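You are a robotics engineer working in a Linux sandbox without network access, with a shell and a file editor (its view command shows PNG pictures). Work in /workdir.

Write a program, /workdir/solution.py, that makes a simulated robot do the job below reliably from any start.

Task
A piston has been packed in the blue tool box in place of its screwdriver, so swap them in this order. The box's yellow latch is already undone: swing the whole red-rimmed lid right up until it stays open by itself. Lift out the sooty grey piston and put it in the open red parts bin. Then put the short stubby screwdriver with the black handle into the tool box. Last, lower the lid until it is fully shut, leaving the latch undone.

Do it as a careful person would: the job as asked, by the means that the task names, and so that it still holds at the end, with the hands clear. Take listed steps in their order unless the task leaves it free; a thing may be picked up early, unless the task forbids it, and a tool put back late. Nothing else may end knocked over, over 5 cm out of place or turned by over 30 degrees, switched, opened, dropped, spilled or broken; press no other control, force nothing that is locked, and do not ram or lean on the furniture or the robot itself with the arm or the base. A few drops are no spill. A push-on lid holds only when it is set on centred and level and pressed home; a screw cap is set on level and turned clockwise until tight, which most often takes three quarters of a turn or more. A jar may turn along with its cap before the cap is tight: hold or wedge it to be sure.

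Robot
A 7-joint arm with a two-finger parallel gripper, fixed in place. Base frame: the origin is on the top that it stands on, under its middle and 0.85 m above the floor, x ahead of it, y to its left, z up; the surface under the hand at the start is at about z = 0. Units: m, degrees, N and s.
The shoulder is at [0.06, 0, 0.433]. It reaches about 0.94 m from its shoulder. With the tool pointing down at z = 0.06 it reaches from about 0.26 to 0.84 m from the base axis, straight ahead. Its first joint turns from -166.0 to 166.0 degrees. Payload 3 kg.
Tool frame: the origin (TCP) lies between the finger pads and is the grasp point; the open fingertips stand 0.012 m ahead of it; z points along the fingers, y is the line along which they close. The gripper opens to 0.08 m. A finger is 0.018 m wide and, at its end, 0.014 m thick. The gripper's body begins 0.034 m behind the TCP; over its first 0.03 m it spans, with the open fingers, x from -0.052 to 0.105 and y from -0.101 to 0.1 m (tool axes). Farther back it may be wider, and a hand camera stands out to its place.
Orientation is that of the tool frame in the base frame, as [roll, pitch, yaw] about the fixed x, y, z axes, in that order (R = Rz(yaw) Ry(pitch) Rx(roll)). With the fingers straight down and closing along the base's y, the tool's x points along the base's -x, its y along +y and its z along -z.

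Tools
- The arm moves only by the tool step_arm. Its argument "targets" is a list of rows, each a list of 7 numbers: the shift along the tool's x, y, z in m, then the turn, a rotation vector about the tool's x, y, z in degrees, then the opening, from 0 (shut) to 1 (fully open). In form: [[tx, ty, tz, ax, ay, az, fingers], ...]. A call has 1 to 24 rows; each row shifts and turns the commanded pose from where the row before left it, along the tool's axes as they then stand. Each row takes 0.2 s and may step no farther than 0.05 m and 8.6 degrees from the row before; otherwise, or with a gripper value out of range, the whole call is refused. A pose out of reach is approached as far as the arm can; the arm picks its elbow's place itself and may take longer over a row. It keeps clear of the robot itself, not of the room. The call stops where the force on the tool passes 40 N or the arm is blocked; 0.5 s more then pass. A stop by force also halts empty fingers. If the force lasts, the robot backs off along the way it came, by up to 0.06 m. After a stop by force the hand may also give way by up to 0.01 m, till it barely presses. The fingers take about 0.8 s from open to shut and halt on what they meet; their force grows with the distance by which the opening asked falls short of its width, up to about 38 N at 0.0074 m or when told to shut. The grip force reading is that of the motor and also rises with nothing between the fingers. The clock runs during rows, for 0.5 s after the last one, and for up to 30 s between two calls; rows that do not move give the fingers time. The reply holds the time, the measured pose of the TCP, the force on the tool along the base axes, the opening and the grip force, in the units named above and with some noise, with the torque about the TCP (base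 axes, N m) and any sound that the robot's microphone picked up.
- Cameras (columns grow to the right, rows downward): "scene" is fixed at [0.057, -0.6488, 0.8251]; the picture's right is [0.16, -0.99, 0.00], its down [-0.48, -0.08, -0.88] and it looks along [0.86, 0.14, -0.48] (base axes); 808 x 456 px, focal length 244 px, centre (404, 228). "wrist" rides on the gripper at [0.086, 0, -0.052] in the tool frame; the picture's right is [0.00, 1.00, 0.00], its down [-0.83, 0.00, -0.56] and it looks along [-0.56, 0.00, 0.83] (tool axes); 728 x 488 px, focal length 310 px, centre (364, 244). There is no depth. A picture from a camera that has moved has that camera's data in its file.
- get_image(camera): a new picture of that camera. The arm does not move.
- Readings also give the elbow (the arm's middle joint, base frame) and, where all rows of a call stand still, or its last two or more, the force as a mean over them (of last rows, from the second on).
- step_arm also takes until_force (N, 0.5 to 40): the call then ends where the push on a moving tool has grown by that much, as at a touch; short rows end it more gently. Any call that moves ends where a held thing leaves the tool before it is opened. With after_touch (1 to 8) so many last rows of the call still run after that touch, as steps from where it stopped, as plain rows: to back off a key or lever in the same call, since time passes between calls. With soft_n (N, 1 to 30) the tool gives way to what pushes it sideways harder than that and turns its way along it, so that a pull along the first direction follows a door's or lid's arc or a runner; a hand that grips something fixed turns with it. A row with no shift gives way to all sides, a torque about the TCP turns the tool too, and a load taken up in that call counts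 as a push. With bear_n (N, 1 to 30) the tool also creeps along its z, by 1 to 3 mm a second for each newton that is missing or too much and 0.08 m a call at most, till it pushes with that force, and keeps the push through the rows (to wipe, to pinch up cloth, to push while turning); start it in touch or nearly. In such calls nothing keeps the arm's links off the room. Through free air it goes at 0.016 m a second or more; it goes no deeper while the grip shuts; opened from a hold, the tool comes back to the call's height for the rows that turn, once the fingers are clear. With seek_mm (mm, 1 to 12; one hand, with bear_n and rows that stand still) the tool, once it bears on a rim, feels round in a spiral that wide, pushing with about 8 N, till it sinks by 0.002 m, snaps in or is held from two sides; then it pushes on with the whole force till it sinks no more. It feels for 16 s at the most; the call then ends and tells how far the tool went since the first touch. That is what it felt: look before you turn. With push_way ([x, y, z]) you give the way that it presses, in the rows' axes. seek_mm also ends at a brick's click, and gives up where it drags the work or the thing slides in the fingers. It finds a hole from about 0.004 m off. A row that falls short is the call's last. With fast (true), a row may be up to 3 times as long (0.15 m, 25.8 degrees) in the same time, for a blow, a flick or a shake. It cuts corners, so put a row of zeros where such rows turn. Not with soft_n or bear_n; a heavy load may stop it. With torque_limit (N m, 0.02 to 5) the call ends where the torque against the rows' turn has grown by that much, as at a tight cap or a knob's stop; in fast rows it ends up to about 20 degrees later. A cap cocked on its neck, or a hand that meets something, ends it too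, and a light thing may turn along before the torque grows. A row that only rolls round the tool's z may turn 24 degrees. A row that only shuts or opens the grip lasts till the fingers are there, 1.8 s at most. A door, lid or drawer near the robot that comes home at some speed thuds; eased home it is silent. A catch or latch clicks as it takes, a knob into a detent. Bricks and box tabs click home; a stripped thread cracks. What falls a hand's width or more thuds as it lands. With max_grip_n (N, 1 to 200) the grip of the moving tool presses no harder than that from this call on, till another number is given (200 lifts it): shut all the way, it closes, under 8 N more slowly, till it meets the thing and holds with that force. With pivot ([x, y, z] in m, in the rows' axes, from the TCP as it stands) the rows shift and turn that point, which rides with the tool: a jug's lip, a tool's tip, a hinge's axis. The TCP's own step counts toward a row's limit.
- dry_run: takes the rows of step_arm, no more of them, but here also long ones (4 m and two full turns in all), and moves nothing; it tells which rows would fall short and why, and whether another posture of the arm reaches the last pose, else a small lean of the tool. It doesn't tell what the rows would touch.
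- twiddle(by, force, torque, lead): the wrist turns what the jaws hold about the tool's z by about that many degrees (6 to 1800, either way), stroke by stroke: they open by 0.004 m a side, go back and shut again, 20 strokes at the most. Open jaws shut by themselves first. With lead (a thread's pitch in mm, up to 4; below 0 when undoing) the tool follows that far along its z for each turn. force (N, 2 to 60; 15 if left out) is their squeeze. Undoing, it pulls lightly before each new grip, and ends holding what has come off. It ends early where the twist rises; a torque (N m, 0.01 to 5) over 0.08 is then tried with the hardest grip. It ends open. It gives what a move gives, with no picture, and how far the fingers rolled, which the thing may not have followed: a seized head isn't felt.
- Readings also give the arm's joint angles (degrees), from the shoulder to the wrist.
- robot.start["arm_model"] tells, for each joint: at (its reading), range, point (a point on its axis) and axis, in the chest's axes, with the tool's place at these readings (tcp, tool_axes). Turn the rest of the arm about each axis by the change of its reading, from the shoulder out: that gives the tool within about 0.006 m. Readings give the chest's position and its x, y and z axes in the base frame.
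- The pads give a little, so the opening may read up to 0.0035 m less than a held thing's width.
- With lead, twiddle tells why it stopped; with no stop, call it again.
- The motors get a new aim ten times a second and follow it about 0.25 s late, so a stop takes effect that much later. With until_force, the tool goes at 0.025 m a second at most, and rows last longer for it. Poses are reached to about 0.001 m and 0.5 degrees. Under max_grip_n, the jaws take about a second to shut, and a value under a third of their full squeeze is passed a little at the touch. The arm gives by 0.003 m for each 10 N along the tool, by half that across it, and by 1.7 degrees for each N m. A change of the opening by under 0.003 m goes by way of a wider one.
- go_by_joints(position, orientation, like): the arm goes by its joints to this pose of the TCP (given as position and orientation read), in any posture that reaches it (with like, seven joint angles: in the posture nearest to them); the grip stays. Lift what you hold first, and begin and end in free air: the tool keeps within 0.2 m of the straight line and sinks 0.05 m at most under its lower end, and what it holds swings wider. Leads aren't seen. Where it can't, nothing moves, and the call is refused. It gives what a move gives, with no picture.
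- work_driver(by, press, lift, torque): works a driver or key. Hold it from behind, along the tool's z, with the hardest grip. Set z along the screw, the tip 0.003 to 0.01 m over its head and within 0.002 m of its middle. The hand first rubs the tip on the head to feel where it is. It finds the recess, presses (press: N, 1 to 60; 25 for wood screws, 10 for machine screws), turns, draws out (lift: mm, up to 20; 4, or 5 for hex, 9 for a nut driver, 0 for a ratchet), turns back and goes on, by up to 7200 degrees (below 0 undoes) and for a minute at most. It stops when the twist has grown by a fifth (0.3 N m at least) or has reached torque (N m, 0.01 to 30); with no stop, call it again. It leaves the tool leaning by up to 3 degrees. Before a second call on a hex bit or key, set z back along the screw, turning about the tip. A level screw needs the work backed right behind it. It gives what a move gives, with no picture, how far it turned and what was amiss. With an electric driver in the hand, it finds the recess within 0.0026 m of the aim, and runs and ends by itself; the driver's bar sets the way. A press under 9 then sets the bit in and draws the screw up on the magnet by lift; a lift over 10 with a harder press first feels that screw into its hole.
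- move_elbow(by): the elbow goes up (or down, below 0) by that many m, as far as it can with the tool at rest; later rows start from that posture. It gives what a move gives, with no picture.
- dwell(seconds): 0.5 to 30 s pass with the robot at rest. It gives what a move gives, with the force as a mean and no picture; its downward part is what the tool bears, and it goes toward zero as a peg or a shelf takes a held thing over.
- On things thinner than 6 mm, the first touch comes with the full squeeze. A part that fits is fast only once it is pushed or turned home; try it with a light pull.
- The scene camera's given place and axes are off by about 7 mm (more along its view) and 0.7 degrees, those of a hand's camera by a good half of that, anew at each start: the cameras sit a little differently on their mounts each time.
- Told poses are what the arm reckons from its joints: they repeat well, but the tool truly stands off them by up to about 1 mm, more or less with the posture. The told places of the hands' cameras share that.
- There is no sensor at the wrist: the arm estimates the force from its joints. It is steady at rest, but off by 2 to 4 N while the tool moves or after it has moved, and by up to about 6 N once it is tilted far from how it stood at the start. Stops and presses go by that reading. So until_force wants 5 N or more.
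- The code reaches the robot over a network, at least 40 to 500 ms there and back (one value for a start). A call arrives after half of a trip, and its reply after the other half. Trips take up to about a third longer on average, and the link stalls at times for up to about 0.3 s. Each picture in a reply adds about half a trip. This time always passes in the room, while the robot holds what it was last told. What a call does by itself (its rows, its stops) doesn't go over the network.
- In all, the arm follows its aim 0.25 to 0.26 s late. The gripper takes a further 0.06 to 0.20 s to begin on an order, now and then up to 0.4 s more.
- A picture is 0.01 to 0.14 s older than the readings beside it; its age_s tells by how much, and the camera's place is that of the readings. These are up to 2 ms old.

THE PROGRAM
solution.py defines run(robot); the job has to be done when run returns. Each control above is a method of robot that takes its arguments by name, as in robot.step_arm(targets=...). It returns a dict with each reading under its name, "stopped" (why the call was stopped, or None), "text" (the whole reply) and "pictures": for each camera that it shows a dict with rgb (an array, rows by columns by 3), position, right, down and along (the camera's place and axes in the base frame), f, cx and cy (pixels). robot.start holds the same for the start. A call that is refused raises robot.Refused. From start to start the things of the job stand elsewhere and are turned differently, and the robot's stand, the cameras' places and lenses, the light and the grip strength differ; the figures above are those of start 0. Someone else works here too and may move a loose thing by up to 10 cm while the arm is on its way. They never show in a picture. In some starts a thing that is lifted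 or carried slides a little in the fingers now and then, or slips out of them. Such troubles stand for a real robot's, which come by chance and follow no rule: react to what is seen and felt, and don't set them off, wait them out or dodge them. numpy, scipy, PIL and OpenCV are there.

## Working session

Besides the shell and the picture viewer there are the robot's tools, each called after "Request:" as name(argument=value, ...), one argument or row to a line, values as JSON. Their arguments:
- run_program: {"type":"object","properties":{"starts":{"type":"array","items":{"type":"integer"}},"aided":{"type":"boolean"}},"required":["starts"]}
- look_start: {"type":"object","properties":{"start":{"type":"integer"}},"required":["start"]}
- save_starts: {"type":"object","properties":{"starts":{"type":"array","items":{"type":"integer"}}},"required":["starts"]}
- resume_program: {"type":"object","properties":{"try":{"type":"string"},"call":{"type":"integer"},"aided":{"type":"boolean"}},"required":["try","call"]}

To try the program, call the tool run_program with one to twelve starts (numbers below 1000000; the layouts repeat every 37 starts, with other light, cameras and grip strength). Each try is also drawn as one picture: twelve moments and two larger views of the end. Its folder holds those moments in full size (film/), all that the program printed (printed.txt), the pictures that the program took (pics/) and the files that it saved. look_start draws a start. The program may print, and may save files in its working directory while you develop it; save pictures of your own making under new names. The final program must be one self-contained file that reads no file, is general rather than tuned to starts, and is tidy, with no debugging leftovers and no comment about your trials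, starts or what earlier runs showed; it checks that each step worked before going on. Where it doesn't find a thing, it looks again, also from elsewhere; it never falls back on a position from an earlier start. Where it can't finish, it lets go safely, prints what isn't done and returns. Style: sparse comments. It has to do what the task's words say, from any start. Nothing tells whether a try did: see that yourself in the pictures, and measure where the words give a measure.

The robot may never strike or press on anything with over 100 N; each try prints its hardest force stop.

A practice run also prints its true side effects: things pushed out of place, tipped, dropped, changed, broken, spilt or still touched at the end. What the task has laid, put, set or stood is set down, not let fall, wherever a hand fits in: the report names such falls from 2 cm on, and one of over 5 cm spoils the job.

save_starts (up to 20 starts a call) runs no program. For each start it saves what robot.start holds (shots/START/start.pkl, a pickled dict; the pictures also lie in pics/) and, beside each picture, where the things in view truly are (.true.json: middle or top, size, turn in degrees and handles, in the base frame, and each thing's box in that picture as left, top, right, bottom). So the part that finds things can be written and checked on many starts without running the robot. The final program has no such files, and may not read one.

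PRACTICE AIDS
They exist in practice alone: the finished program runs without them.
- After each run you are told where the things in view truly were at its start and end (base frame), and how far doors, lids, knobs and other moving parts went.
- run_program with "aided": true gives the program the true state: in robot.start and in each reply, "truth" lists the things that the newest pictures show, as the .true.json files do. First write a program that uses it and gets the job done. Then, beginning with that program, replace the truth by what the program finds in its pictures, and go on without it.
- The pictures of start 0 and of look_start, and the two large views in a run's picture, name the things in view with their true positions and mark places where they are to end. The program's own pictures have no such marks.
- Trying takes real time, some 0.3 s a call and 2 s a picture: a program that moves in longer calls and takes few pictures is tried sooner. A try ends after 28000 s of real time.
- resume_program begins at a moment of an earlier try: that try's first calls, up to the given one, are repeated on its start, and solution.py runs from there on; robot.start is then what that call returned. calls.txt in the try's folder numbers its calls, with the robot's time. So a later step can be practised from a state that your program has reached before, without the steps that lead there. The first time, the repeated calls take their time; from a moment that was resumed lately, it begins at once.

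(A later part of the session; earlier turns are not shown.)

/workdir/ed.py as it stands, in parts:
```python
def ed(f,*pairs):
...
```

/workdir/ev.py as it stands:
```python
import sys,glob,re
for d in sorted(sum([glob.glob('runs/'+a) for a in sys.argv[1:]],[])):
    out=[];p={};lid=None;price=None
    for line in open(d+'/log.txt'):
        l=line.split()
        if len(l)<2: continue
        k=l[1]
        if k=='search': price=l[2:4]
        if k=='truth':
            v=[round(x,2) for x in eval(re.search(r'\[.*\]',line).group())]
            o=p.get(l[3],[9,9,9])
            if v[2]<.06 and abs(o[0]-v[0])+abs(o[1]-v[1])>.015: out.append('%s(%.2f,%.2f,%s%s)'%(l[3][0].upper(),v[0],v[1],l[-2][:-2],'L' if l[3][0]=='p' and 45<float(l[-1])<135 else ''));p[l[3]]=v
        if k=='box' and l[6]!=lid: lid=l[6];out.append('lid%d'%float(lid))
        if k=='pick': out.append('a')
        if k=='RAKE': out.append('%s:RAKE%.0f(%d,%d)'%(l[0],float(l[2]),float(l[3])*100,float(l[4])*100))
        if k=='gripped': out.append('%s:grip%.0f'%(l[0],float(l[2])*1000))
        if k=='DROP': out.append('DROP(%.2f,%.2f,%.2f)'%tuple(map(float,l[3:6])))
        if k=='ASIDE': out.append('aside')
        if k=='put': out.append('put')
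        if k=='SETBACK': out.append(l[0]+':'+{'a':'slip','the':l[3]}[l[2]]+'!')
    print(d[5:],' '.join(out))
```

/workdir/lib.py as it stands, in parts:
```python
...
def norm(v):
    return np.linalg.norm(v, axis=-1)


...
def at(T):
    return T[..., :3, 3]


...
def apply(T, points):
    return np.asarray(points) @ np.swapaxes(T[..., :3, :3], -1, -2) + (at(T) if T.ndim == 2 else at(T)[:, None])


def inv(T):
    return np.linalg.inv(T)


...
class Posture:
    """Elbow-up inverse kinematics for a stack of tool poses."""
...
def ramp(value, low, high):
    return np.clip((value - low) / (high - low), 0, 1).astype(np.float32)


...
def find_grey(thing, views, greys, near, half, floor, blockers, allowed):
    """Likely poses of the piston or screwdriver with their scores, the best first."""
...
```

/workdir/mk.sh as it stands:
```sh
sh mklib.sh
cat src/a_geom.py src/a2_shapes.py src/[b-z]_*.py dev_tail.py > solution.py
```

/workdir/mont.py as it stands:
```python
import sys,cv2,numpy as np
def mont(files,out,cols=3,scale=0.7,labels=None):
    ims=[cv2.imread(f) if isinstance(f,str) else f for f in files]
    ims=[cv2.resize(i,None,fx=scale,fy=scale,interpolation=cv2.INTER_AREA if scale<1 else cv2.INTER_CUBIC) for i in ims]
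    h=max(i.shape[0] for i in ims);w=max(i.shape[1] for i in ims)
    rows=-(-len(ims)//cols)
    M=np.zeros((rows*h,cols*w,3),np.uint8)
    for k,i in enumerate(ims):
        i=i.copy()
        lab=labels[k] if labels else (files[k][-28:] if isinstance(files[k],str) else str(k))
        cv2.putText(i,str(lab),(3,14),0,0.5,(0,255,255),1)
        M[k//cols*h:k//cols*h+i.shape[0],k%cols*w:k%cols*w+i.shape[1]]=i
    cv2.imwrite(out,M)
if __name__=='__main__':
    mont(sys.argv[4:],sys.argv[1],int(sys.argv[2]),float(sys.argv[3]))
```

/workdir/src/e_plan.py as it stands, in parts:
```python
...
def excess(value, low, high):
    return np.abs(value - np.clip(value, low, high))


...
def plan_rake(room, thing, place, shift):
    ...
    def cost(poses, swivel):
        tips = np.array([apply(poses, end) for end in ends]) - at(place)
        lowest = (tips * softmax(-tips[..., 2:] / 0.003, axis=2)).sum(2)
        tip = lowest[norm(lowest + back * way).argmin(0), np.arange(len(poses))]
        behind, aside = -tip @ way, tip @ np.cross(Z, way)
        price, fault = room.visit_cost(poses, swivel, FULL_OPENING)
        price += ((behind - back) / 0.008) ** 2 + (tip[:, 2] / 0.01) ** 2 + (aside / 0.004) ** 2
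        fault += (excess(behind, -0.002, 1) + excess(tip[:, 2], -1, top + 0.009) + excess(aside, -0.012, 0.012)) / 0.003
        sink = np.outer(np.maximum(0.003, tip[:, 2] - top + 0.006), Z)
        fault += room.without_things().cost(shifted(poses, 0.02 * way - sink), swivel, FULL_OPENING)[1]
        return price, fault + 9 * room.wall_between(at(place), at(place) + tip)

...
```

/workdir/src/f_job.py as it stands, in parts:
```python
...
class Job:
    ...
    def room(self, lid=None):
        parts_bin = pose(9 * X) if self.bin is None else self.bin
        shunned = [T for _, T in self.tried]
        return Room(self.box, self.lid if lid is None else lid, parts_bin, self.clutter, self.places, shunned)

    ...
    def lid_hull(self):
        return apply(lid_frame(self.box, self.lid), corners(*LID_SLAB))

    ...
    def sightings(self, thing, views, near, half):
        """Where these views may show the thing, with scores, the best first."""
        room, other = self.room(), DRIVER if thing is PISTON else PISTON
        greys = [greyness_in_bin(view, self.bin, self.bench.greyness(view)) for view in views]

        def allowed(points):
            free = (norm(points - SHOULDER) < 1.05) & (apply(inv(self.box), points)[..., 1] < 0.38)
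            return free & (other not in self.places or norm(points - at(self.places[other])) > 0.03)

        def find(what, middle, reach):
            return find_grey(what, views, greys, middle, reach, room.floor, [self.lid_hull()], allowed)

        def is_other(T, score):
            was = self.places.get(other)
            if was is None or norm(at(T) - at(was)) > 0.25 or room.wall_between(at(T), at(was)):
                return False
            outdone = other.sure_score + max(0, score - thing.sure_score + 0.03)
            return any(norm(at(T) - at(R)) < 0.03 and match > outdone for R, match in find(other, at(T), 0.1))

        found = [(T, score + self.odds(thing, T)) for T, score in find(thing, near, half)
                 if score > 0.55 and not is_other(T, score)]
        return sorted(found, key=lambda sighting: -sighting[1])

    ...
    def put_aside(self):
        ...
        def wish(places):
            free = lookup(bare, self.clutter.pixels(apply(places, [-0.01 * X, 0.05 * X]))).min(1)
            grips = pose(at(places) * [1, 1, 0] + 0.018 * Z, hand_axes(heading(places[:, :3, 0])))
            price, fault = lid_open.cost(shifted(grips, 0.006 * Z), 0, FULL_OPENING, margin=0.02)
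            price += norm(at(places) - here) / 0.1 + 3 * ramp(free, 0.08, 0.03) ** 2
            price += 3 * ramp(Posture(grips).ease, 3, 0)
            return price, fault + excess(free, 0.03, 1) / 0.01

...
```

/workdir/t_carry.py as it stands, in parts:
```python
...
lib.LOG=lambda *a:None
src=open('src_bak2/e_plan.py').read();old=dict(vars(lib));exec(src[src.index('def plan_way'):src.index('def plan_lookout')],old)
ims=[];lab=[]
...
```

```bash
cd /workdir && python ev.py '061_start1145' '061_start1139' '061_start1126'; grep -n -v -E "search|way|elbow|drift|truth stubby" runs/061_start1145/log.txt | awk '/DROP/{c++} c>=1' | head -120 | cut -c1-170
```

```text
061_start1126 S(0.86,0.12,-96) a a a a 121:grip36 aside DROP(0.83,0.05,0.11) 150:slip! S(1.03,-0.05,109) lid0
061_start1139 S(0.72,0.17,-173) lid0 P(0.55,-0.01,-1) lid100 a 114:grip0 114:fingers! P(0.48,-0.02,-1) a 163:grip0 163:fingers! a 225:RAKE9(7,1) P(0.56,-0.01,14) a 283:grip39 DROP(0.62,-0.04,0.16) 302:slip! P(0.60,-0.03,9) a 347:grip39 351:slip! a 396:grip39 401:slip! a 445:grip40 470:slip! P(0.58,0.04,-82L) a 538:grip50 566:arm! 573:slip! P(0.82,0.03,-98L) a 634:grip34 put P(0.82,0.18,-76) a 723:grip36 aside DROP(0.74,0.28,0.11) 748:slip! S(0.75,0.34,140) a 799:grip35 aside 823:slip! S(0.71,0.43,111)
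061_start1145 S(0.74,0.02,1) lid0 P(0.55,-0.01,0.00) lid100 a 119:grip0 119:fingers! P(0.62,-0.03,-1) a 174:RAKE9(-7,1) P(0.54,-0.01,-1) a 218:grip40 DROP(0.73,0.03,0.15) 238:slip! P(0.69,0.10,-7L) lid0 a 463:RAKE13(9,-9) a 590:RAKE9(-7,9) a 651:RAKE5(9,-9) a 718:hand! a a 832:hand! a a 889:hand! a 928:hand! a 965:hand! a 1010:hand! a a a a 1183:hand! a a a 1357:hand! a a
136:235 DROP piston 0.7279 0.0305 0.1540
137:238 SETBACK a thing slipped out of the fingers
140:248 look 19 0.7264 0.2795 0.3031 133.6
141:248    truth sooty piston [0.694, 0.097, 0.02] -7.0 90
143:248 bin 0.4115 0.9053 0.7681 0.2351 177.2
145:252 look 20 0.7213 0.1618 0.3044 179.1
146:252    truth sooty piston [0.694, 0.097, 0.02] -7.0 90
148:252 bin 0.4950 0.8958 0.7690 0.2351 177.6
150:257 look 21 0.5496 -0.0181 0.3006 89.7
151:257    truth sooty piston [0.694, 0.097, 0.02] -7.0 90
153:257 open 1.1 0.9354
154:257 box 0.5494 0.0028 0.0000 -0.1600 100.0
157:262 look 22 0.7524 0.1122 0.3042 89.7
158:262    truth sooty piston [0.694, 0.097, 0.02] -7.0 90
160:262   grey piston 0.6965 0.0993 0.0200 79.2 0.76 | 0.6971 0.0973 0.0235 14.1 0.67 | 0.4649 0.2604 0.0200 20.7 0.37 |
161:262   grey screwdriver 0.6940 0.0968 0.0165 81.5 0.69 | 0.6957 0.1201 0.0205 -77.7 0.36 | 0.7509 0.0159 0.0165 4.4 0.00 |
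162:262   grey screwdriver 0.6938 0.0970 0.0165 81.5 0.69 | 0.6959 0.1173 0.0205 116.7 0.35 | 0.7515 0.0157 0.0165 4.4 0.00 |
164:268 look 23 0.6860 0.1168 0.3039 120.0
165:268    truth sooty piston [0.694, 0.097, 0.02] -7.0 90
167:268   grey piston 0.6964 0.0994 0.0200 78.3 0.74 | 0.6948 0.0961 0.0235 -2.7 0.66 |
168:268   grey screwdriver 0.6949 0.0975 0.0165 96.5 0.70 | 0.6970 0.1169 0.0205 107.1 0.38 | 0.7508 0.0158 0.0165 5.0 0.00 |
169:268   grey screwdriver 0.6953 0.0973 0.0165 96.5 0.70 | 0.6965 0.1180 0.0205 106.5 0.37 | 0.7517 0.0163 0.0165 4.4 0.00 |
180:301 look 24 0.5489 -0.0179 0.3000 89.7
181:301    truth sooty piston [0.694, 0.097, 0.02] -7.0 90
183:301 open 1.1 0.9312
184:301 box 0.5491 0.0028 0.0000 -0.1600 100.0
188:330 look 25 0.5492 -0.0187 0.3014 89.7
189:330    truth sooty piston [0.694, 0.097, 0.02] -7.0 90
191:330 open 0.2731 0.2136
192:330 shut 0.6511 0.7046 0.5495 0.0018
193:330 box 0.5495 0.0018 0.0000 0.0000 0.0000
195:334 look 26 0.6961 0.1601 0.3051 89.8
196:334    truth sooty piston [0.694, 0.097, 0.02] -7.0 90
198:334   grey piston 0.6950 0.0999 0.0200 81.9 0.82 | 0.6951 0.1024 0.0235 12.6 0.68 | 0.4690 0.1560 0.0200 97.5 0.66 |
199:334   grey screwdriver 0.6938 0.0956 0.0165 92.9 0.77 | 0.6953 0.1142 0.0205 88.8 0.42 | 0.7519 0.0141 0.0165 7.7 0.00 |
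200:334   grey screwdriver 0.6934 0.0957 0.0165 92.6 0.77 | 0.6953 0.1143 0.0205 88.8 0.42 | 0.7520 0.0142 0.0165 7.7 0.00 |
202:341 look 27 0.4678 0.2160 0.3057 89.8
203:341    truth sooty piston [0.694, 0.097, 0.02] -7.0 90
205:341   grey piston 0.4025 0.1474 0.0200 94.2 0.70 | 0.4948 0.1539 0.0200 93.9 0.69 | 0.4510 0.1510 0.0200 93.6 0.51 |
207:344 look 28 0.3987 0.2139 0.3058 89.9
208:344    truth sooty piston [0.694, 0.097, 0.02] -7.0 90
210:344   grey piston 0.4095 0.1482 0.0200 93.6 0.68 | 0.5009 0.1541 0.0200 94.5 0.63 | 0.2930 0.1723 0.0200 177.9 0.54 |
212:349 look 29 0.5485 0.0626 0.3051 89.9
213:349    truth sooty piston [0.694, 0.097, 0.02] -7.0 90
215:349   grey piston 0.4055 0.1643 0.0200 3.9 0.72 | 0.4796 0.1696 0.0200 1.5 0.71 | 0.5811 -0.1525 0.0200 1.8 0.54 |
218:355 look 30 0.7501 0.2936 0.3037 104.6
219:355    truth sooty piston [0.694, 0.097, 0.02] -7.0 90
221:355   grey piston 0.4582 0.1451 0.0200 93.0 0.63 | 0.4524 0.1477 0.0235 -7.5 0.52 | 0.6306 0.0543 0.0240 -0.9000 0.52 |
223:360 look 31 0.8385 0.0556 0.3040 119.7
224:360    truth sooty piston [0.694, 0.097, 0.02] -7.0 90
226:360   grey piston 0.6947 0.1003 0.0200 82.5 0.77 | 0.7011 0.0984 0.0235 -10.8 0.63 | 0.9436 -0.1522 0.0200 0.6000 0.48 |
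227:360   grey screwdriver 0.6922 0.1069 0.0165 -109.6 0.69 | 0.7516 0.0165 0.0165 2.9 0.00 | 0.7314 0.0156 0.0165 3.0 0.00 |
228:360   grey screwdriver 0.6921 0.1072 0.0165 -109.0 0.69 | 0.7570 0.0149 0.0165 172.4 0.00 | 0.7303 0.0154 0.0165 3.0 0.00 |
230:366 look 32 0.6633 0.1543 0.3041 119.7
231:366    truth sooty piston [0.694, 0.097, 0.02] -7.0 90
233:366   grey piston 0.6944 0.1000 0.0200 82.5 0.82 | 0.6950 0.1026 0.0235 4.8 0.67 | 0.6106 0.1395 0.0200 81.3 0.31 |
234:366   grey screwdriver 0.6935 0.0961 0.0165 92.6 0.76 | 0.6928 0.1144 0.0165 92.1 0.42 | 0.7513 0.0146 0.0165 7.7 0.00 |
235:366   grey screwdriver 0.6932 0.0961 0.0165 92.5 0.76 | 0.6933 0.1144 0.0165 86.1 0.42 | 0.7519 0.0148 0.0165 7.4 0.00 |
237:372 look 33 0.7565 0.2390 0.3044 89.6
238:372    truth sooty piston [0.694, 0.097, 0.02] -7.0 90
240:372   grey piston 0.6965 0.0942 0.0235 -17.4 0.55 | 0.7009 0.0895 0.0200 -15.3 0.50 | 0.6946 0.1359 0.0275 -19.2 0.41 |
242:376 look 34 0.6492 0.2845 0.3043 89.9
243:376    truth sooty piston [0.694, 0.097, 0.02] -7.0 90
245:376   grey piston 0.6905 0.0981 0.0235 22.2 0.68 | 0.4741 0.1490 0.0200 96.9 0.66 | 0.3902 0.1405 0.0200 92.7 0.64 |
246:376   grey screwdriver 0.6908 0.0889 0.0165 94.3 0.71 | 0.6344 0.0628 0.0205 167.9 0.58 | 0.6859 0.1065 0.0165 -72.3 0.50 |
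247:376   grey screwdriver 0.6907 0.0891 0.0165 94.3 0.71 | 0.6346 0.0643 0.0205 169.4 0.59 | 0.6852 0.1062 0.0165 -68.7 0.50 |
249:382 look 35 0.4306 0.2443 0.3042 89.8
250:382    truth sooty piston [0.694, 0.097, 0.02] -7.0 90
252:382   grey piston 0.6951 0.0998 0.0200 81.0 0.72 | 0.4985 0.1519 0.0200 95.1 0.69 | 0.4060 0.1455 0.0200 94.2 0.68 |
253:382   grey screwdriver 0.7049 0.1012 0.0165 -96.7 0.73 | 0.6247 0.0620 0.0205 -7.0 0.57 |
254:382   grey screwdriver 0.7049 0.1012 0.0165 -96.7 0.73 | 0.6250 0.0621 0.0205 -7.6 0.58 | 0.6508 0.0511 0.0205 158.7 0.30 |
257:389 look 36 0.5720 0.4418 0.3042 89.8
259:389   grey piston 0.5048 0.2969 0.0200 26.7 0.39 |
262:396 look 37 0.3864 0.0114 0.3039 74.9
263:396    truth sooty piston [0.694, 0.097, 0.02] -7.0 90
265:396   grey piston 0.4188 0.1671 0.0200 6.3 0.74 | 0.4935 0.1727 0.0200 3.6 0.71 | 0.2690 0.1521 0.0200 -0.0000 0.63 |
268:401 look 38 0.2855 0.2121 0.3039 74.9
269:401    truth sooty piston [0.694, 0.097, 0.02] -7.0 90
271:401   grey piston 0.2597 0.1553 0.0200 90.6 0.55 | 0.3000 0.1553 0.0200 90.9 0.54 | 0.2596 0.1512 0.0235 -19.8 0.43 |
274:409 look 39 0.6661 -0.0392 0.3043 74.8
275:409    truth sooty piston [0.694, 0.097, 0.02] -7.0 90
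277:409   grey piston 0.4482 0.1753 0.0200 10.5 0.58 | 0.6930 0.1001 0.0200 84.9 0.57 | 0.6922 0.0976 0.0235 21.3 0.54 |
278:409   grey screwdriver 0.6976 0.1006 0.0165 92.5 0.68 | 0.6962 0.0917 0.0165 85.5 0.51 | 0.7524 0.0171 0.0165 -0.4000 0.00 |
280:413 look 40 0.7526 0.1189 0.3033 74.8
281:413    truth sooty piston [0.694, 0.097, 0.02] -7.0 90
283:413   grey piston 0.6947 0.1001 0.0200 82.5 0.81 | 0.6960 0.0968 0.0235 -4.2 0.72 | 0.4526 0.1629 0.0200 4.5 0.68 |
284:413   grey screwdriver 0.6934 0.0969 0.0165 102.8 0.71 | 0.6948 0.1179 0.0205 109.2 0.36 | 0.7516 0.0156 0.0165 5.0 0.00 |
285:413   grey screwdriver 0.6928 0.0973 0.0165 97.1 0.71 | 0.6923 0.1162 0.0165 108.1 0.38 | 0.7529 0.0155 0.0165 5.1 0.00 |
294:451 look 41 0.6121 0.1828 0.1712 -139.6
295:451    truth sooty piston [0.694, 0.097, 0.02] -7.0 90
297:451   grey piston 0.6862 0.0998 0.0235 25.8 0.57 | 0.6871 0.0974 0.0200 109.5 0.55 | 0.6426 0.0500 0.0240 95.7 0.46 |
298:451   grey screwdriver 0.6914 0.0859 0.0165 95.5 0.71 | 0.6872 0.1031 0.0165 -77.0 0.50 | 0.5711 0.0287 0.0205 -140.3 0.31 |
299:451   grey screwdriver 0.6915 0.0860 0.0165 94.9 0.71 | 0.6858 0.1032 0.0165 -72.5 0.51 | 0.6460 0.0069 0.0205 -0.5000 0.32 |
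300:451 pick piston -0.0076 -0.0027 0.0000 26.8 0.6871 0.0974 0.0200 109.5
301:463 lowered 0.0003 0.0004 -0.0000 0.6000 0.3000 -0.8000
302:463 RAKE 13.4 0.0900 -0.0900
305:487 look 42 0.6524 0.0468 0.3046 -125.0
306:487    truth sooty piston [0.694, 0.097, 0.02] -7.0 90
308:487   grey piston 0.6946 0.1006 0.0200 82.5 0.82 | 0.6934 0.1036 0.0235 -4.2 0.68 | 0.4676 0.1622 0.0200 94.8 0.66 |
309:487   grey screwdriver 0.6928 0.0967 0.0165 92.0 0.75 | 0.6933 0.1150 0.0165 91.5 0.40 | 0.7515 0.0152 0.0165 7.7 0.00 |
310:487   grey screwdriver 0.6929 0.0966 0.0165 92.0 0.75 | 0.6928 0.1155 0.0165 90.9 0.40 | 0.7503 0.0153 0.0165 7.4 0.00 |
322:534 look 43 0.6544 0.1412 0.2193 -157.9
324:534   grey piston 0.6443 0.0512 0.0275 -33.3 0.48 | 0.6413 0.0490 0.0240 14.7 0.45 | 0.6934 0.1528 0.0275 12.3 0.32 |
329:542 look 44 0.6340 0.0923 0.3046 -173.1
330:542    truth sooty piston [0.694, 0.097, 0.02] -7.0 90
332:542   grey piston 0.6946 0.1006 0.0200 81.9 0.82 | 0.6953 0.1033 0.0235 -6.3 0.67 | 0.4667 0.1618 0.0200 92.4 0.66 |
333:542   grey screwdriver 0.6931 0.0967 0.0165 93.5 0.76 | 0.6060 0.0995 0.0165 151.8 0.34 | 0.7515 0.0152 0.0165 7.1 0.00 |
334:542   grey screwdriver 0.6931 0.0969 0.0165 94.1 0.76 | 0.6936 0.1152 0.0165 87.0 0.40 | 0.6082 0.0994 0.0165 152.7 0.34 |
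344:578 look 45 0.7426 0.0025 0.1746 -165.4
345:578    truth sooty piston [0.694, 0.097, 0.02] -7.0 90
347:578   grey piston 0.6942 0.1001 0.0200 81.9 0.72 | 0.7044 0.0973 0.0235 -19.8 0.55 | 0.6332 0.1377 0.0200 58.5 0.54 |
348:578   grey screwdriver 0.6871 0.1097 0.0165 -100.6 0.65 | 0.5978 0.1016 0.0165 -37.0 0.54 | 0.7511 0.0175 0.0165 4.1 0.00 |
349:578 pick piston -0.0003 -0.0005 0.0000 0.0000 0.6942 0.1001 0.0200 81.9
350:590 lowered 0.0006 0.0006 0.0000 -1.6 1.4 -0.8000
351:590 RAKE 8.8 -0.0700 0.0900
355:606 look 46 0.6350 0.0849 0.3045 -165.8
356:606    truth sooty piston [0.691, 0.099, 0.02] -3.0 90
358:606   grey piston 0.6920 0.1019 0.0200 84.9 0.82 | 0.6914 0.1049 0.0235 -4.2 0.67 | 0.4665 0.1616 0.0200 93.0 0.67 |
359:606   grey screwdriver 0.6905 0.0981 0.0165 92.5 0.76 | 0.5960 0.0950 0.0165 -33.3 0.37 | 0.6938 0.0835 0.0165 111.8 0.36 |
360:606   grey screwdriver 0.6904 0.0981 0.0165 92.5 0.76 | 0.6904 0.1167 0.0165 84.0 0.40 | 0.5984 0.0960 0.0165 -22.5 0.37 |
```

```bash
cd /workdir && grep -n -v -E "search|way|elbow|drift|truth stubby|grey screw" runs/061_start1145/log.txt | awk -F: '$1>355' | head -75 | cut -c1-170; grep -n "sure_score\|^PISTON\|^DRIVER" src/a2_shapes.py; cat src/a2_shapes.py | tail -40
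```

```text
356:606    truth sooty piston [0.691, 0.099, 0.02] -3.0 90
358:606   grey piston 0.6920 0.1019 0.0200 84.9 0.82 | 0.6914 0.1049 0.0235 -4.2 0.67 | 0.4665 0.1616 0.0200 93.0 0.67 |
369:640 look 47 0.6511 0.1915 0.1781 -179.6
371:640   grey piston 0.6405 0.0508 0.0240 -159.3 0.45 | 0.6440 0.0524 0.0275 -33.3 0.45 | 0.7120 0.1551 0.0275 11.7 0.34 |
372:640 pick piston 0.0000 0.0000 0.0000 0.0000 0.6920 0.1019 0.0200 84.9
373:651 lowered 0.0000 0.0001 0.0004 -0.5000 1.1 0.7000
374:651 RAKE 5.1 0.0900 -0.0900
379:669 look 48 0.6300 0.1012 0.3039 -179.7
380:669    truth sooty piston [0.694, 0.095, 0.02] -5.0 90
382:669   grey piston 0.6942 0.0979 0.0200 84.6 0.82 | 0.6932 0.1014 0.0235 -6.3 0.67 | 0.4666 0.1614 0.0200 92.4 0.67 |
387:677 look 49 0.4072 0.1777 0.3040 165.6
389:677   grey piston 0.4949 0.1539 0.0200 93.6 0.70 | 0.4029 0.1476 0.0200 93.6 0.69 | 0.4561 0.1514 0.0200 93.6 0.52 |
393:694 look 50 0.4978 0.1544 0.1589 -91.3
394:694    truth sooty piston [0.694, 0.095, 0.02] -5.0 90
396:694   grey piston 0.4882 0.1341 0.0200 -175.5 0.62 | 0.4014 0.1347 0.0200 -174.3 0.50 | 0.4917 0.1464 0.0235 -10.2 0.49 |
398:699 look 51 0.4944 0.0924 0.3044 -90.8
399:699    truth sooty piston [0.694, 0.095, 0.02] -5.0 90
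401:699   grey piston 0.6939 0.0982 0.0200 84.0 0.78 | 0.4907 0.1544 0.0200 93.9 0.70 | 0.4002 0.1479 0.0200 93.9 0.69 |
407:711 look 52 0.4942 0.1548 0.1590 -91.8
408:711    truth sooty piston [0.694, 0.095, 0.02] -5.0 90
410:711   grey piston 0.4882 0.1343 0.0200 -174.6 0.62 | 0.4917 0.1445 0.0235 -4.2 0.51 | 0.4020 0.1349 0.0200 -175.2 0.49 |
411:711 pick piston 0.0000 0.0000 0.0000 0.0000 0.4907 0.1544 0.0200 93.9
412:718 STOP clock: 717.5
413:position: [0.4943, 0.1534, 0.0915]
414:orientation: [-172.6, -0.8, 88.2]
415:wrist_force: [0.2, 1.5, -0.8]
416:wrist_torque: [-0.2, 0.03, -0.16]
417:grip_width: 0.0638
418:grip_force: 0.0
419:joint angles: [20.8, 30.5, -0.8, 136.5, 11.6, 19.9, 100.7]
421:joints allow a turn about the tool's z of: [50.0, -360.0]
422:chest position: [-0.0001, 0.0001, 0.4332]
423:chest axes: [[1.0, 0.0, 0.0], [0.0, 1.0, 0.0], [0.0, 0.0, 1.0]]
424:stopped in row 8: the force on the tool changed by as much as was asked; the commanded pose now lies on the row's line, as far along as the tool got -0.0009 -0.0062 -
425:718 lowered 0.0029 -0.0010 0.0702 0.2000 1.5 -0.8000
428:728 look 53 0.5503 -0.0141 0.3026 90.4
429:728    truth sooty piston [0.694, 0.095, 0.02] -5.0 90
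431:728 open 0.2920 0.1481
432:728 shut 0.6464 0.7069 0.5497 0.0018
433:728 box 0.5497 0.0018 0.0000 -0.0800 0.0000
435:733 look 54 0.4898 0.2198 0.3038 90.1
436:733    truth sooty piston [0.694, 0.095, 0.02] -5.0 90
438:733   grey piston 0.6943 0.0979 0.0200 83.7 0.77 | 0.4928 0.1540 0.0200 94.5 0.71 | 0.4012 0.1476 0.0200 93.6 0.70 |
445:748 look 55 0.4931 0.1650 0.1566 95.8
446:748    truth sooty piston [0.694, 0.095, 0.02] -5.0 90
448:748   grey piston 0.4926 0.1628 0.0200 93.3 0.62 | 0.3940 0.1517 0.0200 91.8 0.59 | 0.4928 0.1592 0.0235 26.1 0.50 |
449:748 pick piston -0.0002 0.0088 0.0000 1.2 0.4926 0.1628 0.0200 93.3
454:766 look 56 0.4958 0.1692 0.1583 -59.9
455:766    truth sooty piston [0.694, 0.095, 0.02] -5.0 90
457:766   grey piston 0.4923 0.1363 0.0200 171.6 0.58 | 0.4067 0.1312 0.0200 -164.1 0.48 | 0.4948 0.1456 0.0235 0.6000 0.44 |
459:770 look 57 0.5225 0.1129 0.3044 -60.0
460:770    truth sooty piston [0.694, 0.095, 0.02] -5.0 90
462:770   grey piston 0.6938 0.0972 0.0200 83.1 0.76 | 0.4004 0.1471 0.0200 93.6 0.70 | 0.4913 0.1535 0.0200 94.5 0.67 |
472:792 look 58 0.4893 0.1495 0.1576 -65.3
473:792    truth sooty piston [0.694, 0.095, 0.02] -5.0 90
475:792   grey piston 0.5936 0.1291 0.0200 150.6 0.57 | 0.5032 0.1382 0.0200 94.8 0.56 | 0.4067 0.1368 0.0200 -174.6 0.48 |
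481:804 look 59 0.5172 0.0975 0.3039 -65.5
482:804    truth sooty piston [0.694, 0.095, 0.02] -5.0 90
484:804   grey piston 0.6937 0.0985 0.0200 83.1 0.78 | 0.4005 0.1481 0.0200 93.9 0.69 | 0.4910 0.1546 0.0200 93.9 0.69 |
494:825 look 60 0.4895 0.1608 0.1590 -58.8
495:825    truth sooty piston [0.694, 0.095, 0.02] -5.0 90
497:825   grey piston 0.5910 0.1298 0.0200 145.5 0.58 | 0.4954 0.1371 0.0200 168.0 0.55 | 0.4077 0.1344 0.0200 -175.8 0.49 |
499:825 pick piston 0.0000 0.0000 0.0000 0.0000 0.4910 0.1546 0.0200 93.9
500:832 STOP clock: 832.2
501:position: [0.4895, 0.1612, 0.1032]
502:orientation: [173.9, 4.5, 121.3]
503:wrist_force: [-0.8, -0.2, 2.4]
504:wrist_torque: [0.29, 0.1, -0.12]
505:grip_width: 0.0638
506:grip_force: 0.1
507:joint angles: [66.7, 37.4, -32.9, 137.6, 73.2, 14.4, 26.9]
509:joints allow a turn about the tool's z of: [90.0, -340.0]
510:chest position: [-0.0001, 0.0001, 0.4332]
511:chest axes: [[1.0, 0.0, 0.0001], [0.0, 1.0, 0.0], [-0.0001, 0.0, 1.0]]
512:stopped in row 7: the force on the tool changed by as much as was asked; the commanded pose now lies on the row's line, as far along as the tool got -0.0057 0.0072 -0
34:    def __init__(self, name, sure_score, profiles, rests):
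35:        self.name, self.sure_score, self.rests = name, sure_score, rests
55:PISTON = Thing("piston", 0.8, [[(-0.0235, 0.02), (0, 0.02), (0.0235, 0.02)]],
57:DRIVER = Thing("screwdriver", 0.71,
BIN_SIZE, BIN_FRONT = (0.075, 0.1175, 0.125), 0.065
BOX_HOLLOW, BIN_HOLLOW = ((-0.115, -0.058), (0.115, 0.065)), ((-0.071, -0.113), (0.071, 0.113))


def lid_frame(box, angle):
    return box @ HINGE @ pose(axes=turn(-angle * X)) @ inv(HINGE)


class Thing:
    """A grey thing that is round about its x axis; its origin is where it is gripped."""

    def __init__(self, name, sure_score, profiles, rests):
        self.name, self.sure_score, self.rests = name, sure_score, rests
        self.parts = [revolve(*profile) for profile in profiles]
        self.points = np.vstack(self.parts)
        self.middle = (self.points.min(0) + self.points.max(0)) / 2
        self.radius, self.width = norm(self.points).max(), np.ptp(self.points[:, 1])

    def edges(self, view, T):
        return [edge for part in self.parts for edge in silhouette(view, T, part)]

    def covers(self, rest, x, y, margin):
        if stands(rest):
            return np.hypot(x, y) < self.points[:, 1].max() + margin
        spans = [(part.min(0) - margin, part.max(0) + margin) for part in self.parts]
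        return np.any([within(x, y, low[0], high[0], low[1], high[1]) for low, high in spans], 0)


def stands(T):
    return abs(T[2, 0]) > 0.7


PISTON = Thing("piston", 0.8, [[(-0.0235, 0.02), (0, 0.02), (0.0235, 0.02)]],
               [(pose(0.0235 * Z, turn(-90 * Y)), [0]), (pose(0.02 * Z), np.arange(0, 180, 15))])
DRIVER = Thing("screwdriver", 0.71,
               [[(-0.0215, 0.008), (-0.018, 0.0135), (-0.012, 0.0165), (0.004, 0.0165), (0.024, 0.014), (0.029, 0.012)],
                [(x, 0.003) for x in np.linspace(0.029, 0.068, 6)] + [(0.073, 0.001)]],
               [(pose(0.0165 * Z), np.arange(0, 360, 10))])
```

```bash
cd /workdir && cat sh.py; python sh.py 061_start1145 26 46 27 29
```

```text
import sys,pickle
from lib import *
from mont import mont
def getview(d,n):
    x=pickle.load(open(f'{d}/p{n}.pkl','rb'));v=View(x['pic'],x['T'],x['w'],x['mount'],x['held'])
    b=Bench.__new__(Bench);b.tone=x['tone'];return x,v,b
if __name__=='__main__':
    import glob
    d=glob.glob('runs/'+sys.argv[1])[-1];ims=[];lab=[]
    for n in sys.argv[2:]:
        x,v,b=getview(d,n.rstrip('g'))
        im=x['pic']['rgb'][:,:,::-1].copy()
        if n[-1]=='g': im=np.dstack([b.greyness(v)*255]*2+[255-v.clear*255+v.clear*b.greyness(v)*255]).astype(np.uint8)
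        ims.append(im);lab.append(n)
    mont(ims,'v/m1.png',min(3,len(ims)),.6,lab)
```

View /workdir/v/m1.png

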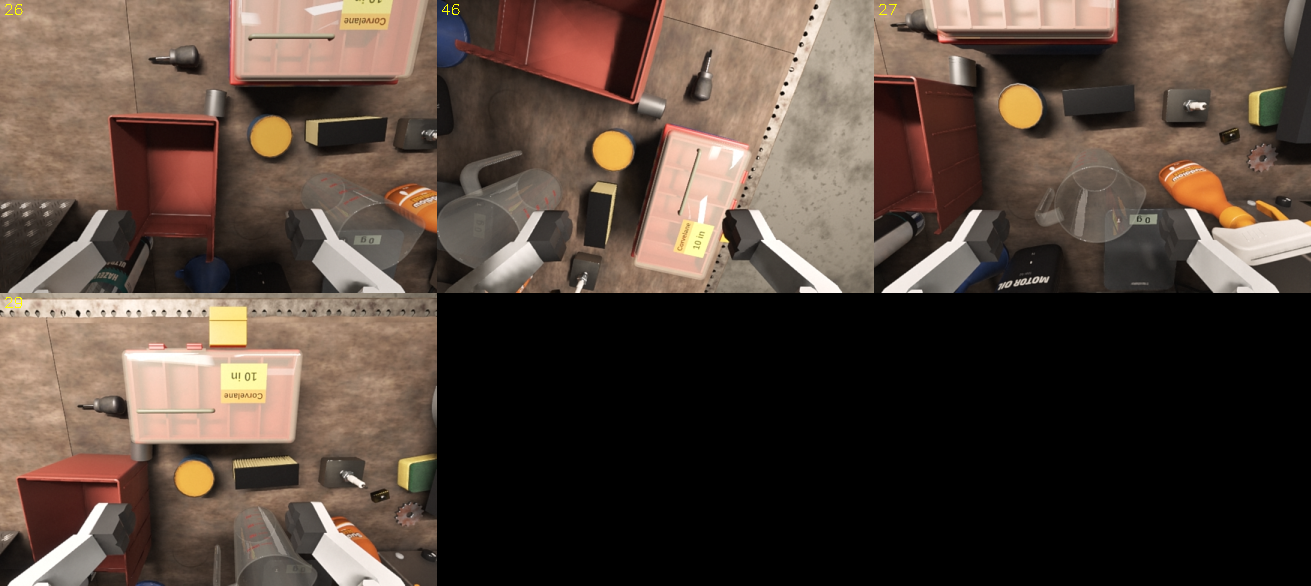

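```bash
cd /workdir && rm -rf src_bak6 && cp -r src src_bak6 && cat ed.py mkres.py && cat > e.py <<'EOF'
from ed import ed
ed('f_job.py',
'''        def find(what, middle, reach):
            return find_grey(what, views, greys, middle, reach, room.floor, [self.lid_hull()], allowed)

''','''        def find(what, middle, reach, where):
            return find_grey(what, views, greys, middle, reach, room.floor, [self.lid_hull()], where)

        def other_at(T):
            return max([0] + [score for _, score in find(other, at(T), 0.1, lambda points: norm(points - at(T)) < 0.03)])

''',
'''            outdone = other.sure_score + max(0, score - thing.sure_score + 0.03)
            return any(norm(at(T) - at(R)) < 0.03 and match > outdone for R, match in find(other, at(T), 0.1))
''','''            return other_at(T) > max(other_at(was), other.sure_score + max(0, score - thing.sure_score + 0.03))
''',
'find(thing, near, half)\n','find(thing, near, half, allowed)\n',
'''            price += 3 * ramp(Posture(grips).ease, 3, 0)
''','''            price += 3 * ramp(Posture(grips).ease, 3, 0) + 4 * ramp(apply(inv(self.box), at(places))[:, 1], 0.12, 0.3)
''')
ed('e_plan.py','excess(behind, -0.002, 1)','excess(behind, -0.002, back + 0.02)')
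EOF
python e.py; diff -r src src_bak6; grep -n "" runs/061_start1145/log.txt | sed -n 163,180p | cut -c1-150;  grep -n "" runs/061_start1145/log.txt | sed -n 285,304p | cut -c1-150
```

```text
def ed(f,*pairs):
    p='/workdir/src/'+f;s=open(p).read()
    for a,b in zip(pairs[::2],pairs[1::2]):
        if isinstance(a,tuple):
            i=s.index(a[0]);j=s.index(a[1],i+1) if a[1] else len(s);s=s[:i]+b+s[j:]
        else:
            assert a in s,a
            s=s.replace(a,b)
    open(p,'w').write(s)
# usage: mkres.py RUN LOOKN : dev build that takes over the knowledge of an earlier try at that look
import sys,os,zlib,base64
os.system('sh mk.sh')
from sh import *
d='runs/'+sys.argv[1];N=int(sys.argv[2]);xl,_,b=getview(d,N);C=Clutter(at(xl['box']));drv=[.8,0,0]
for n in range(1,N+1):
    x,v,_=getview(d,n);v.remount(xl['mount']);C.carve(v,b.bare(v))
    for t in x['truth']:
        if 'stubby' in t['name']: drv=t['centre']
open('solution.py','a').write(f'''
def _resume(self):
    import zlib,base64
    self.mount=np.array({xl['mount'].tolist()});self.box=np.array({xl['box'].tolist()});self.bin=np.array({xl['bin'].tolist()});self.lid={float(xl['lid'])}
    self.bench=Bench.__new__(Bench);self.bench.tone={[float(t) for t in b.tone]}
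    self.clutter=Clutter(at(self.box));self.clutter.heights=np.frombuffer(zlib.decompress(base64.b64decode({base64.b64encode(zlib.compress(C.heights.tobytes()))})),np.float32).reshape({C.heights.shape}).copy()
    self.last_seen={{PISTON:at(self.box),DRIVER:np.array({drv})}};_N[1]=self
    self.set_lid(LID_OPEN)
Job.open_box=_resume
''')
diff -r src/e_plan.py src_bak6/e_plan.py
315c315
<         fault += (excess(behind, -0.002, back + 0.02) + excess(tip[:, 2], -1, top + 0.009) + excess(aside, -0.012, 0.012)) / 0.003
---
>         fault += (excess(behind, -0.002, 1) + excess(tip[:, 2], -1, top + 0.009) + excess(aside, -0.012, 0.012)) / 0.003
diff -r src/f_job.py src_bak6/f_job.py
197,201c197,198
<         def find(what, middle, reach, where):
<             return find_grey(what, views, greys, middle, reach, room.floor, [self.lid_hull()], where)
< 
<         def other_at(T):
<             return max([0] + [score for _, score in find(other, at(T), 0.1, lambda points: norm(points - at(T)) < 0.03)])
---
>         def find(what, middle, reach):
>             return find_grey(what, views, greys, middle, reach, room.floor, [self.lid_hull()], allowed)
207c204,205
<             return other_at(T) > max(other_at(was), other.sure_score + max(0, score - thing.sure_score + 0.03))
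---
>             outdone = other.sure_score + max(0, score - thing.sure_score + 0.03)
>             return any(norm(at(T) - at(R)) < 0.03 and match > outdone for R, match in find(other, at(T), 0.1))
209c207
<         found = [(T, score + self.odds(thing, T)) for T, score in find(thing, near, half, allowed)
---
>         found = [(T, score + self.odds(thing, T)) for T, score in find(thing, near, half)
393c391
<             price += 3 * ramp(Posture(grips).ease, 3, 0) + 4 * ramp(apply(inv(self.box), at(places))[:, 1], 0.12, 0.3)
---
>             price += 3 * ramp(Posture(grips).ease, 3, 0)
163:262   way 3.0 0.3040
164:268 look 23 0.6860 0.1168 0.3039 120.0
165:268    truth sooty piston [0.694, 0.097, 0.02] -7.0 90
166:268    truth stubby screwdriver [0.743, 0.016, 0.016] 0.0000 22
167:268   grey piston 0.6964 0.0994 0.0200 78.3 0.74 | 0.6948 0.0961 0.0235 -2.7 0.66 |
168:268   grey screwdriver 0.6949 0.0975 0.0165 96.5 0.70 | 0.6970 0.1169 0.0205 107.1 0.38 | 0.7508 0.0158 0.0165 5.0 0.00 |
169:268   grey screwdriver 0.6953 0.0973 0.0165 96.5 0.70 | 0.6965 0.1180 0.0205 106.5 0.37 | 0.7517 0.0163 0.0165 4.4 0.00 |
170:268   search 0.7199 0.0000 -0.0000 0.8045 0.2739 0.0416 -176.2 4.8 -18.2
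171:268   search 22.0 3.9 53.5 0.6953 0.0888 0.0254 102.0 33.5 17.3
172:268   search 21.6 3.9 50.2 0.6972 0.0894 0.0259 103.4 33.4 16.5
173:268   search 29.1 9.9 -51.1 0.6940 0.1642 0.0462 1.0 -18.1 27.4
174:268   search 42.5 3.7 0.0000 0.6816 0.0542 0.0463 -10.5 28.5 36.2
175:268   search 43.1 3.4 52.7 0.7009 0.0501 0.0432 2.4 18.0 14.3
176:268   search 19.5 6.5 0.0000 0.6837 0.0529 0.0526 6.0 7.2 33.8
177:268   search 19.3 4.8 0.0000 0.6996 0.0953 0.0261 -118.7 10.6 12.3
178:268   search 20.2 5.4 34.6 0.7139 0.1005 0.0244 75.1 13.4 5.7
179:268   way 3.0 0.3040
180:301 look 24 0.5489 -0.0179 0.3000 89.7
285:413   grey screwdriver 0.6928 0.0973 0.0165 97.1 0.71 | 0.6923 0.1162 0.0165 108.1 0.38 | 0.7529 0.0155 0.0165 5.1 0.00 |
286:413   search 0.7072 0.0000 0.0000 0.8050 0.2768 0.0415 -177.7 5.4 -19.0
287:413   search 28.2 4.8 -28.0 0.7002 0.1006 0.0257 -116.3 12.5 11.1
288:413   search 21.3 5.7 -48.9 0.7129 0.0992 0.0241 76.6 12.3 5.7
289:413   search 13.4 0.0000 10.7 0.6191 0.1815 0.0348 -139.6 -5.3 -23.3
290:413   search 8.2 0.0000 14.4 0.7793 0.0547 0.0314 88.3 12.5 15.0
291:413   search 20.8 5.8 0.0000 0.6417 0.1346 0.0470 -129.1 -13.1 -12.6
292:413   way 2.5 0.3040
293:451 elbow 10.7 10.1
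294:451 look 41 0.6121 0.1828 0.1712 -139.6
295:451    truth sooty piston [0.694, 0.097, 0.02] -7.0 90
296:451    truth stubby screwdriver [0.743, 0.016, 0.016] 0.0000 22
297:451   grey piston 0.6862 0.0998 0.0235 25.8 0.57 | 0.6871 0.0974 0.0200 109.5 0.55 | 0.6426 0.0500 0.0240 95.7 0.46 |
298:451   grey screwdriver 0.6914 0.0859 0.0165 95.5 0.71 | 0.6872 0.1031 0.0165 -77.0 0.50 | 0.5711 0.0287 0.0205 -140.3 0.31 |
299:451   grey screwdriver 0.6915 0.0860 0.0165 94.9 0.71 | 0.6858 0.1032 0.0165 -72.5 0.51 | 0.6460 0.0069 0.0205 -0.5000 0.32 |
300:451 pick piston -0.0076 -0.0027 0.0000 26.8 0.6871 0.0974 0.0200 109.5
301:463 lowered 0.0003 0.0004 -0.0000 0.6000 0.3000 -0.8000
302:463 RAKE 13.4 0.0900 -0.0900
303:470   way 2.8 0.3040
304:474 elbow 0.0000 2.4
```

```bash
cd /workdir && grep -n "get_image" runs/061_start1145/calls.txt | sed -n 18,23p; python mkres.py 061_start1145 21
```

```text
65:65 206.0 s get_image
84:84 248.3 s get_image
86:86 251.9 s get_image
88:88 257.0 s get_image
91:91 262.0 s get_image
93:93 268.2 s get_image
```

Request:
resume_program(
  try="061_start1145",
  call=88,
  aided=true,
)

```text
start 1145: the program ran to its end; ended at 807 s after 141 calls; force stops 0; side effects: piston was dropped, not set down; sooty piston was let fall 11 cm into its place; picture: runs/063_start1145/film.png
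truly, at the start (base frame, m): tool box lid middle [0.55, 0.004, 0.096], turned to -0.0 degrees (shut 0.0, open 100.0); stubby screwdriver middle [0.769, 0.023, 0.017], turned 1.0 degrees; degreaser bottle trigger middle [0.241, 0.29, 0.18], turned to -0.0 degrees (shut 0.0, open 20.0); clear organiser cover middle [0.551, 0.004, 0.118], turned to -0.0 degrees (shut 0.0, open 85.0); degreaser bottle middle [0.27, 0.3, 0.112], turned 20.0 degrees; new spark plug middle [0.28, 0.16, 0.044], turned 0.0 degrees; measuring jug middle [0.47, 0.3, 0.073], turned 20.0 degrees; new air filter middle [0.45, 0.15, 0.027], turned 4.0 degrees; yellow latch middle [0.529, -0.093, 0.102], turned to 79.8 degrees (shut 0.0, open 80.0); left red clip middle [0.574, -0.066, 0.104], turned to -0.0 degrees (shut 0.0, open 80.0); spark plug stand middle [0.28, 0.16, 0.011], turned 0.0 degrees
truly, at the end (base frame, m): tool box lid middle [0.549, 0.005, 0.096], turned to -0.0 degrees (shut 0.0, open 100.0); sooty piston middle [0.694, 0.097, 0.02], turned -6.0 degrees; parts bin top [0.763, 0.243, 0.004], turned 176.0 degrees; stubby screwdriver middle [0.76, 0.028, 0.017], turned 6.0 degrees; parts bin middle [0.763, 0.243, 0.063], turned 176.0 degrees; clear organiser cover middle [0.55, 0.004, 0.118], turned to -0.0 degrees (shut 0.0, open 85.0); lid middle [0.88, 0.41, 0.236], turned 10.0 degrees; right red clip middle [0.623, -0.065, 0.104], turned to 0.0 degrees (shut 0.0, open 80.0); open grease tin middle [0.59, 0.16, 0.018], turned 0.0 degrees; left red clip middle [0.573, -0.065, 0.104], turned to 0.0 degrees (shut 0.0, open 80.0); blue tool box middle [0.549, 0.001, 0.044], turned 0.0 degrees; cleaner bottle middle [0.88, 0.41, 0.122], turned 10.0 degrees; yellow latch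 middle [0.528, -0.092, 0.102], turned to 79.4 degrees (shut 0.0, open 80.0); measuring jug middle [0.47, 0.3, 0.073], turned 20.0 degrees; new air filter middle [0.45, 0.15, 0.027], turned 4.0 degrees; lid middle [0.59, 0.51, 0.216], turned 10.0 degrees
truly, parts that move: tool box lid turns from 0 (shut) to 100 (open) degrees: -0 at the start, -0 to 100 on the way, -0 at the end; degreaser bottle trigger turns from 0 (shut) to 20 (open) degrees: -0 at the start, -0 to -0 on the way, -0 at the end; clear organiser cover turns from 0 (shut) to 85 (open) degrees: -0 at the start, -0 to 0.4 on the way, -0 at the end; yellow latch turns from 0 (shut) to 80 (open) degrees: 79.8 at the start, 79.4 to 80 on the way, 79.4 at the end; left red clip turns from 0 (shut) to 80 (open) degrees: -0 at the start, -0 to -0 on the way, 0 at the end; right red clip turns from 0 (shut) to 80 (open) degrees: -0 at the start, -0 to -0 on the way, 0 at the end; kitchen scale tare button slides from 0 (shut) to 2 (open) mm: -0 at the start, -0 to -0 on the way, -0 at the end
Stopped because the piston cannot be gripped where it lies. Not done: put the piston into the parts bin; put the screwdriver into the tool box; shut the lid.
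```

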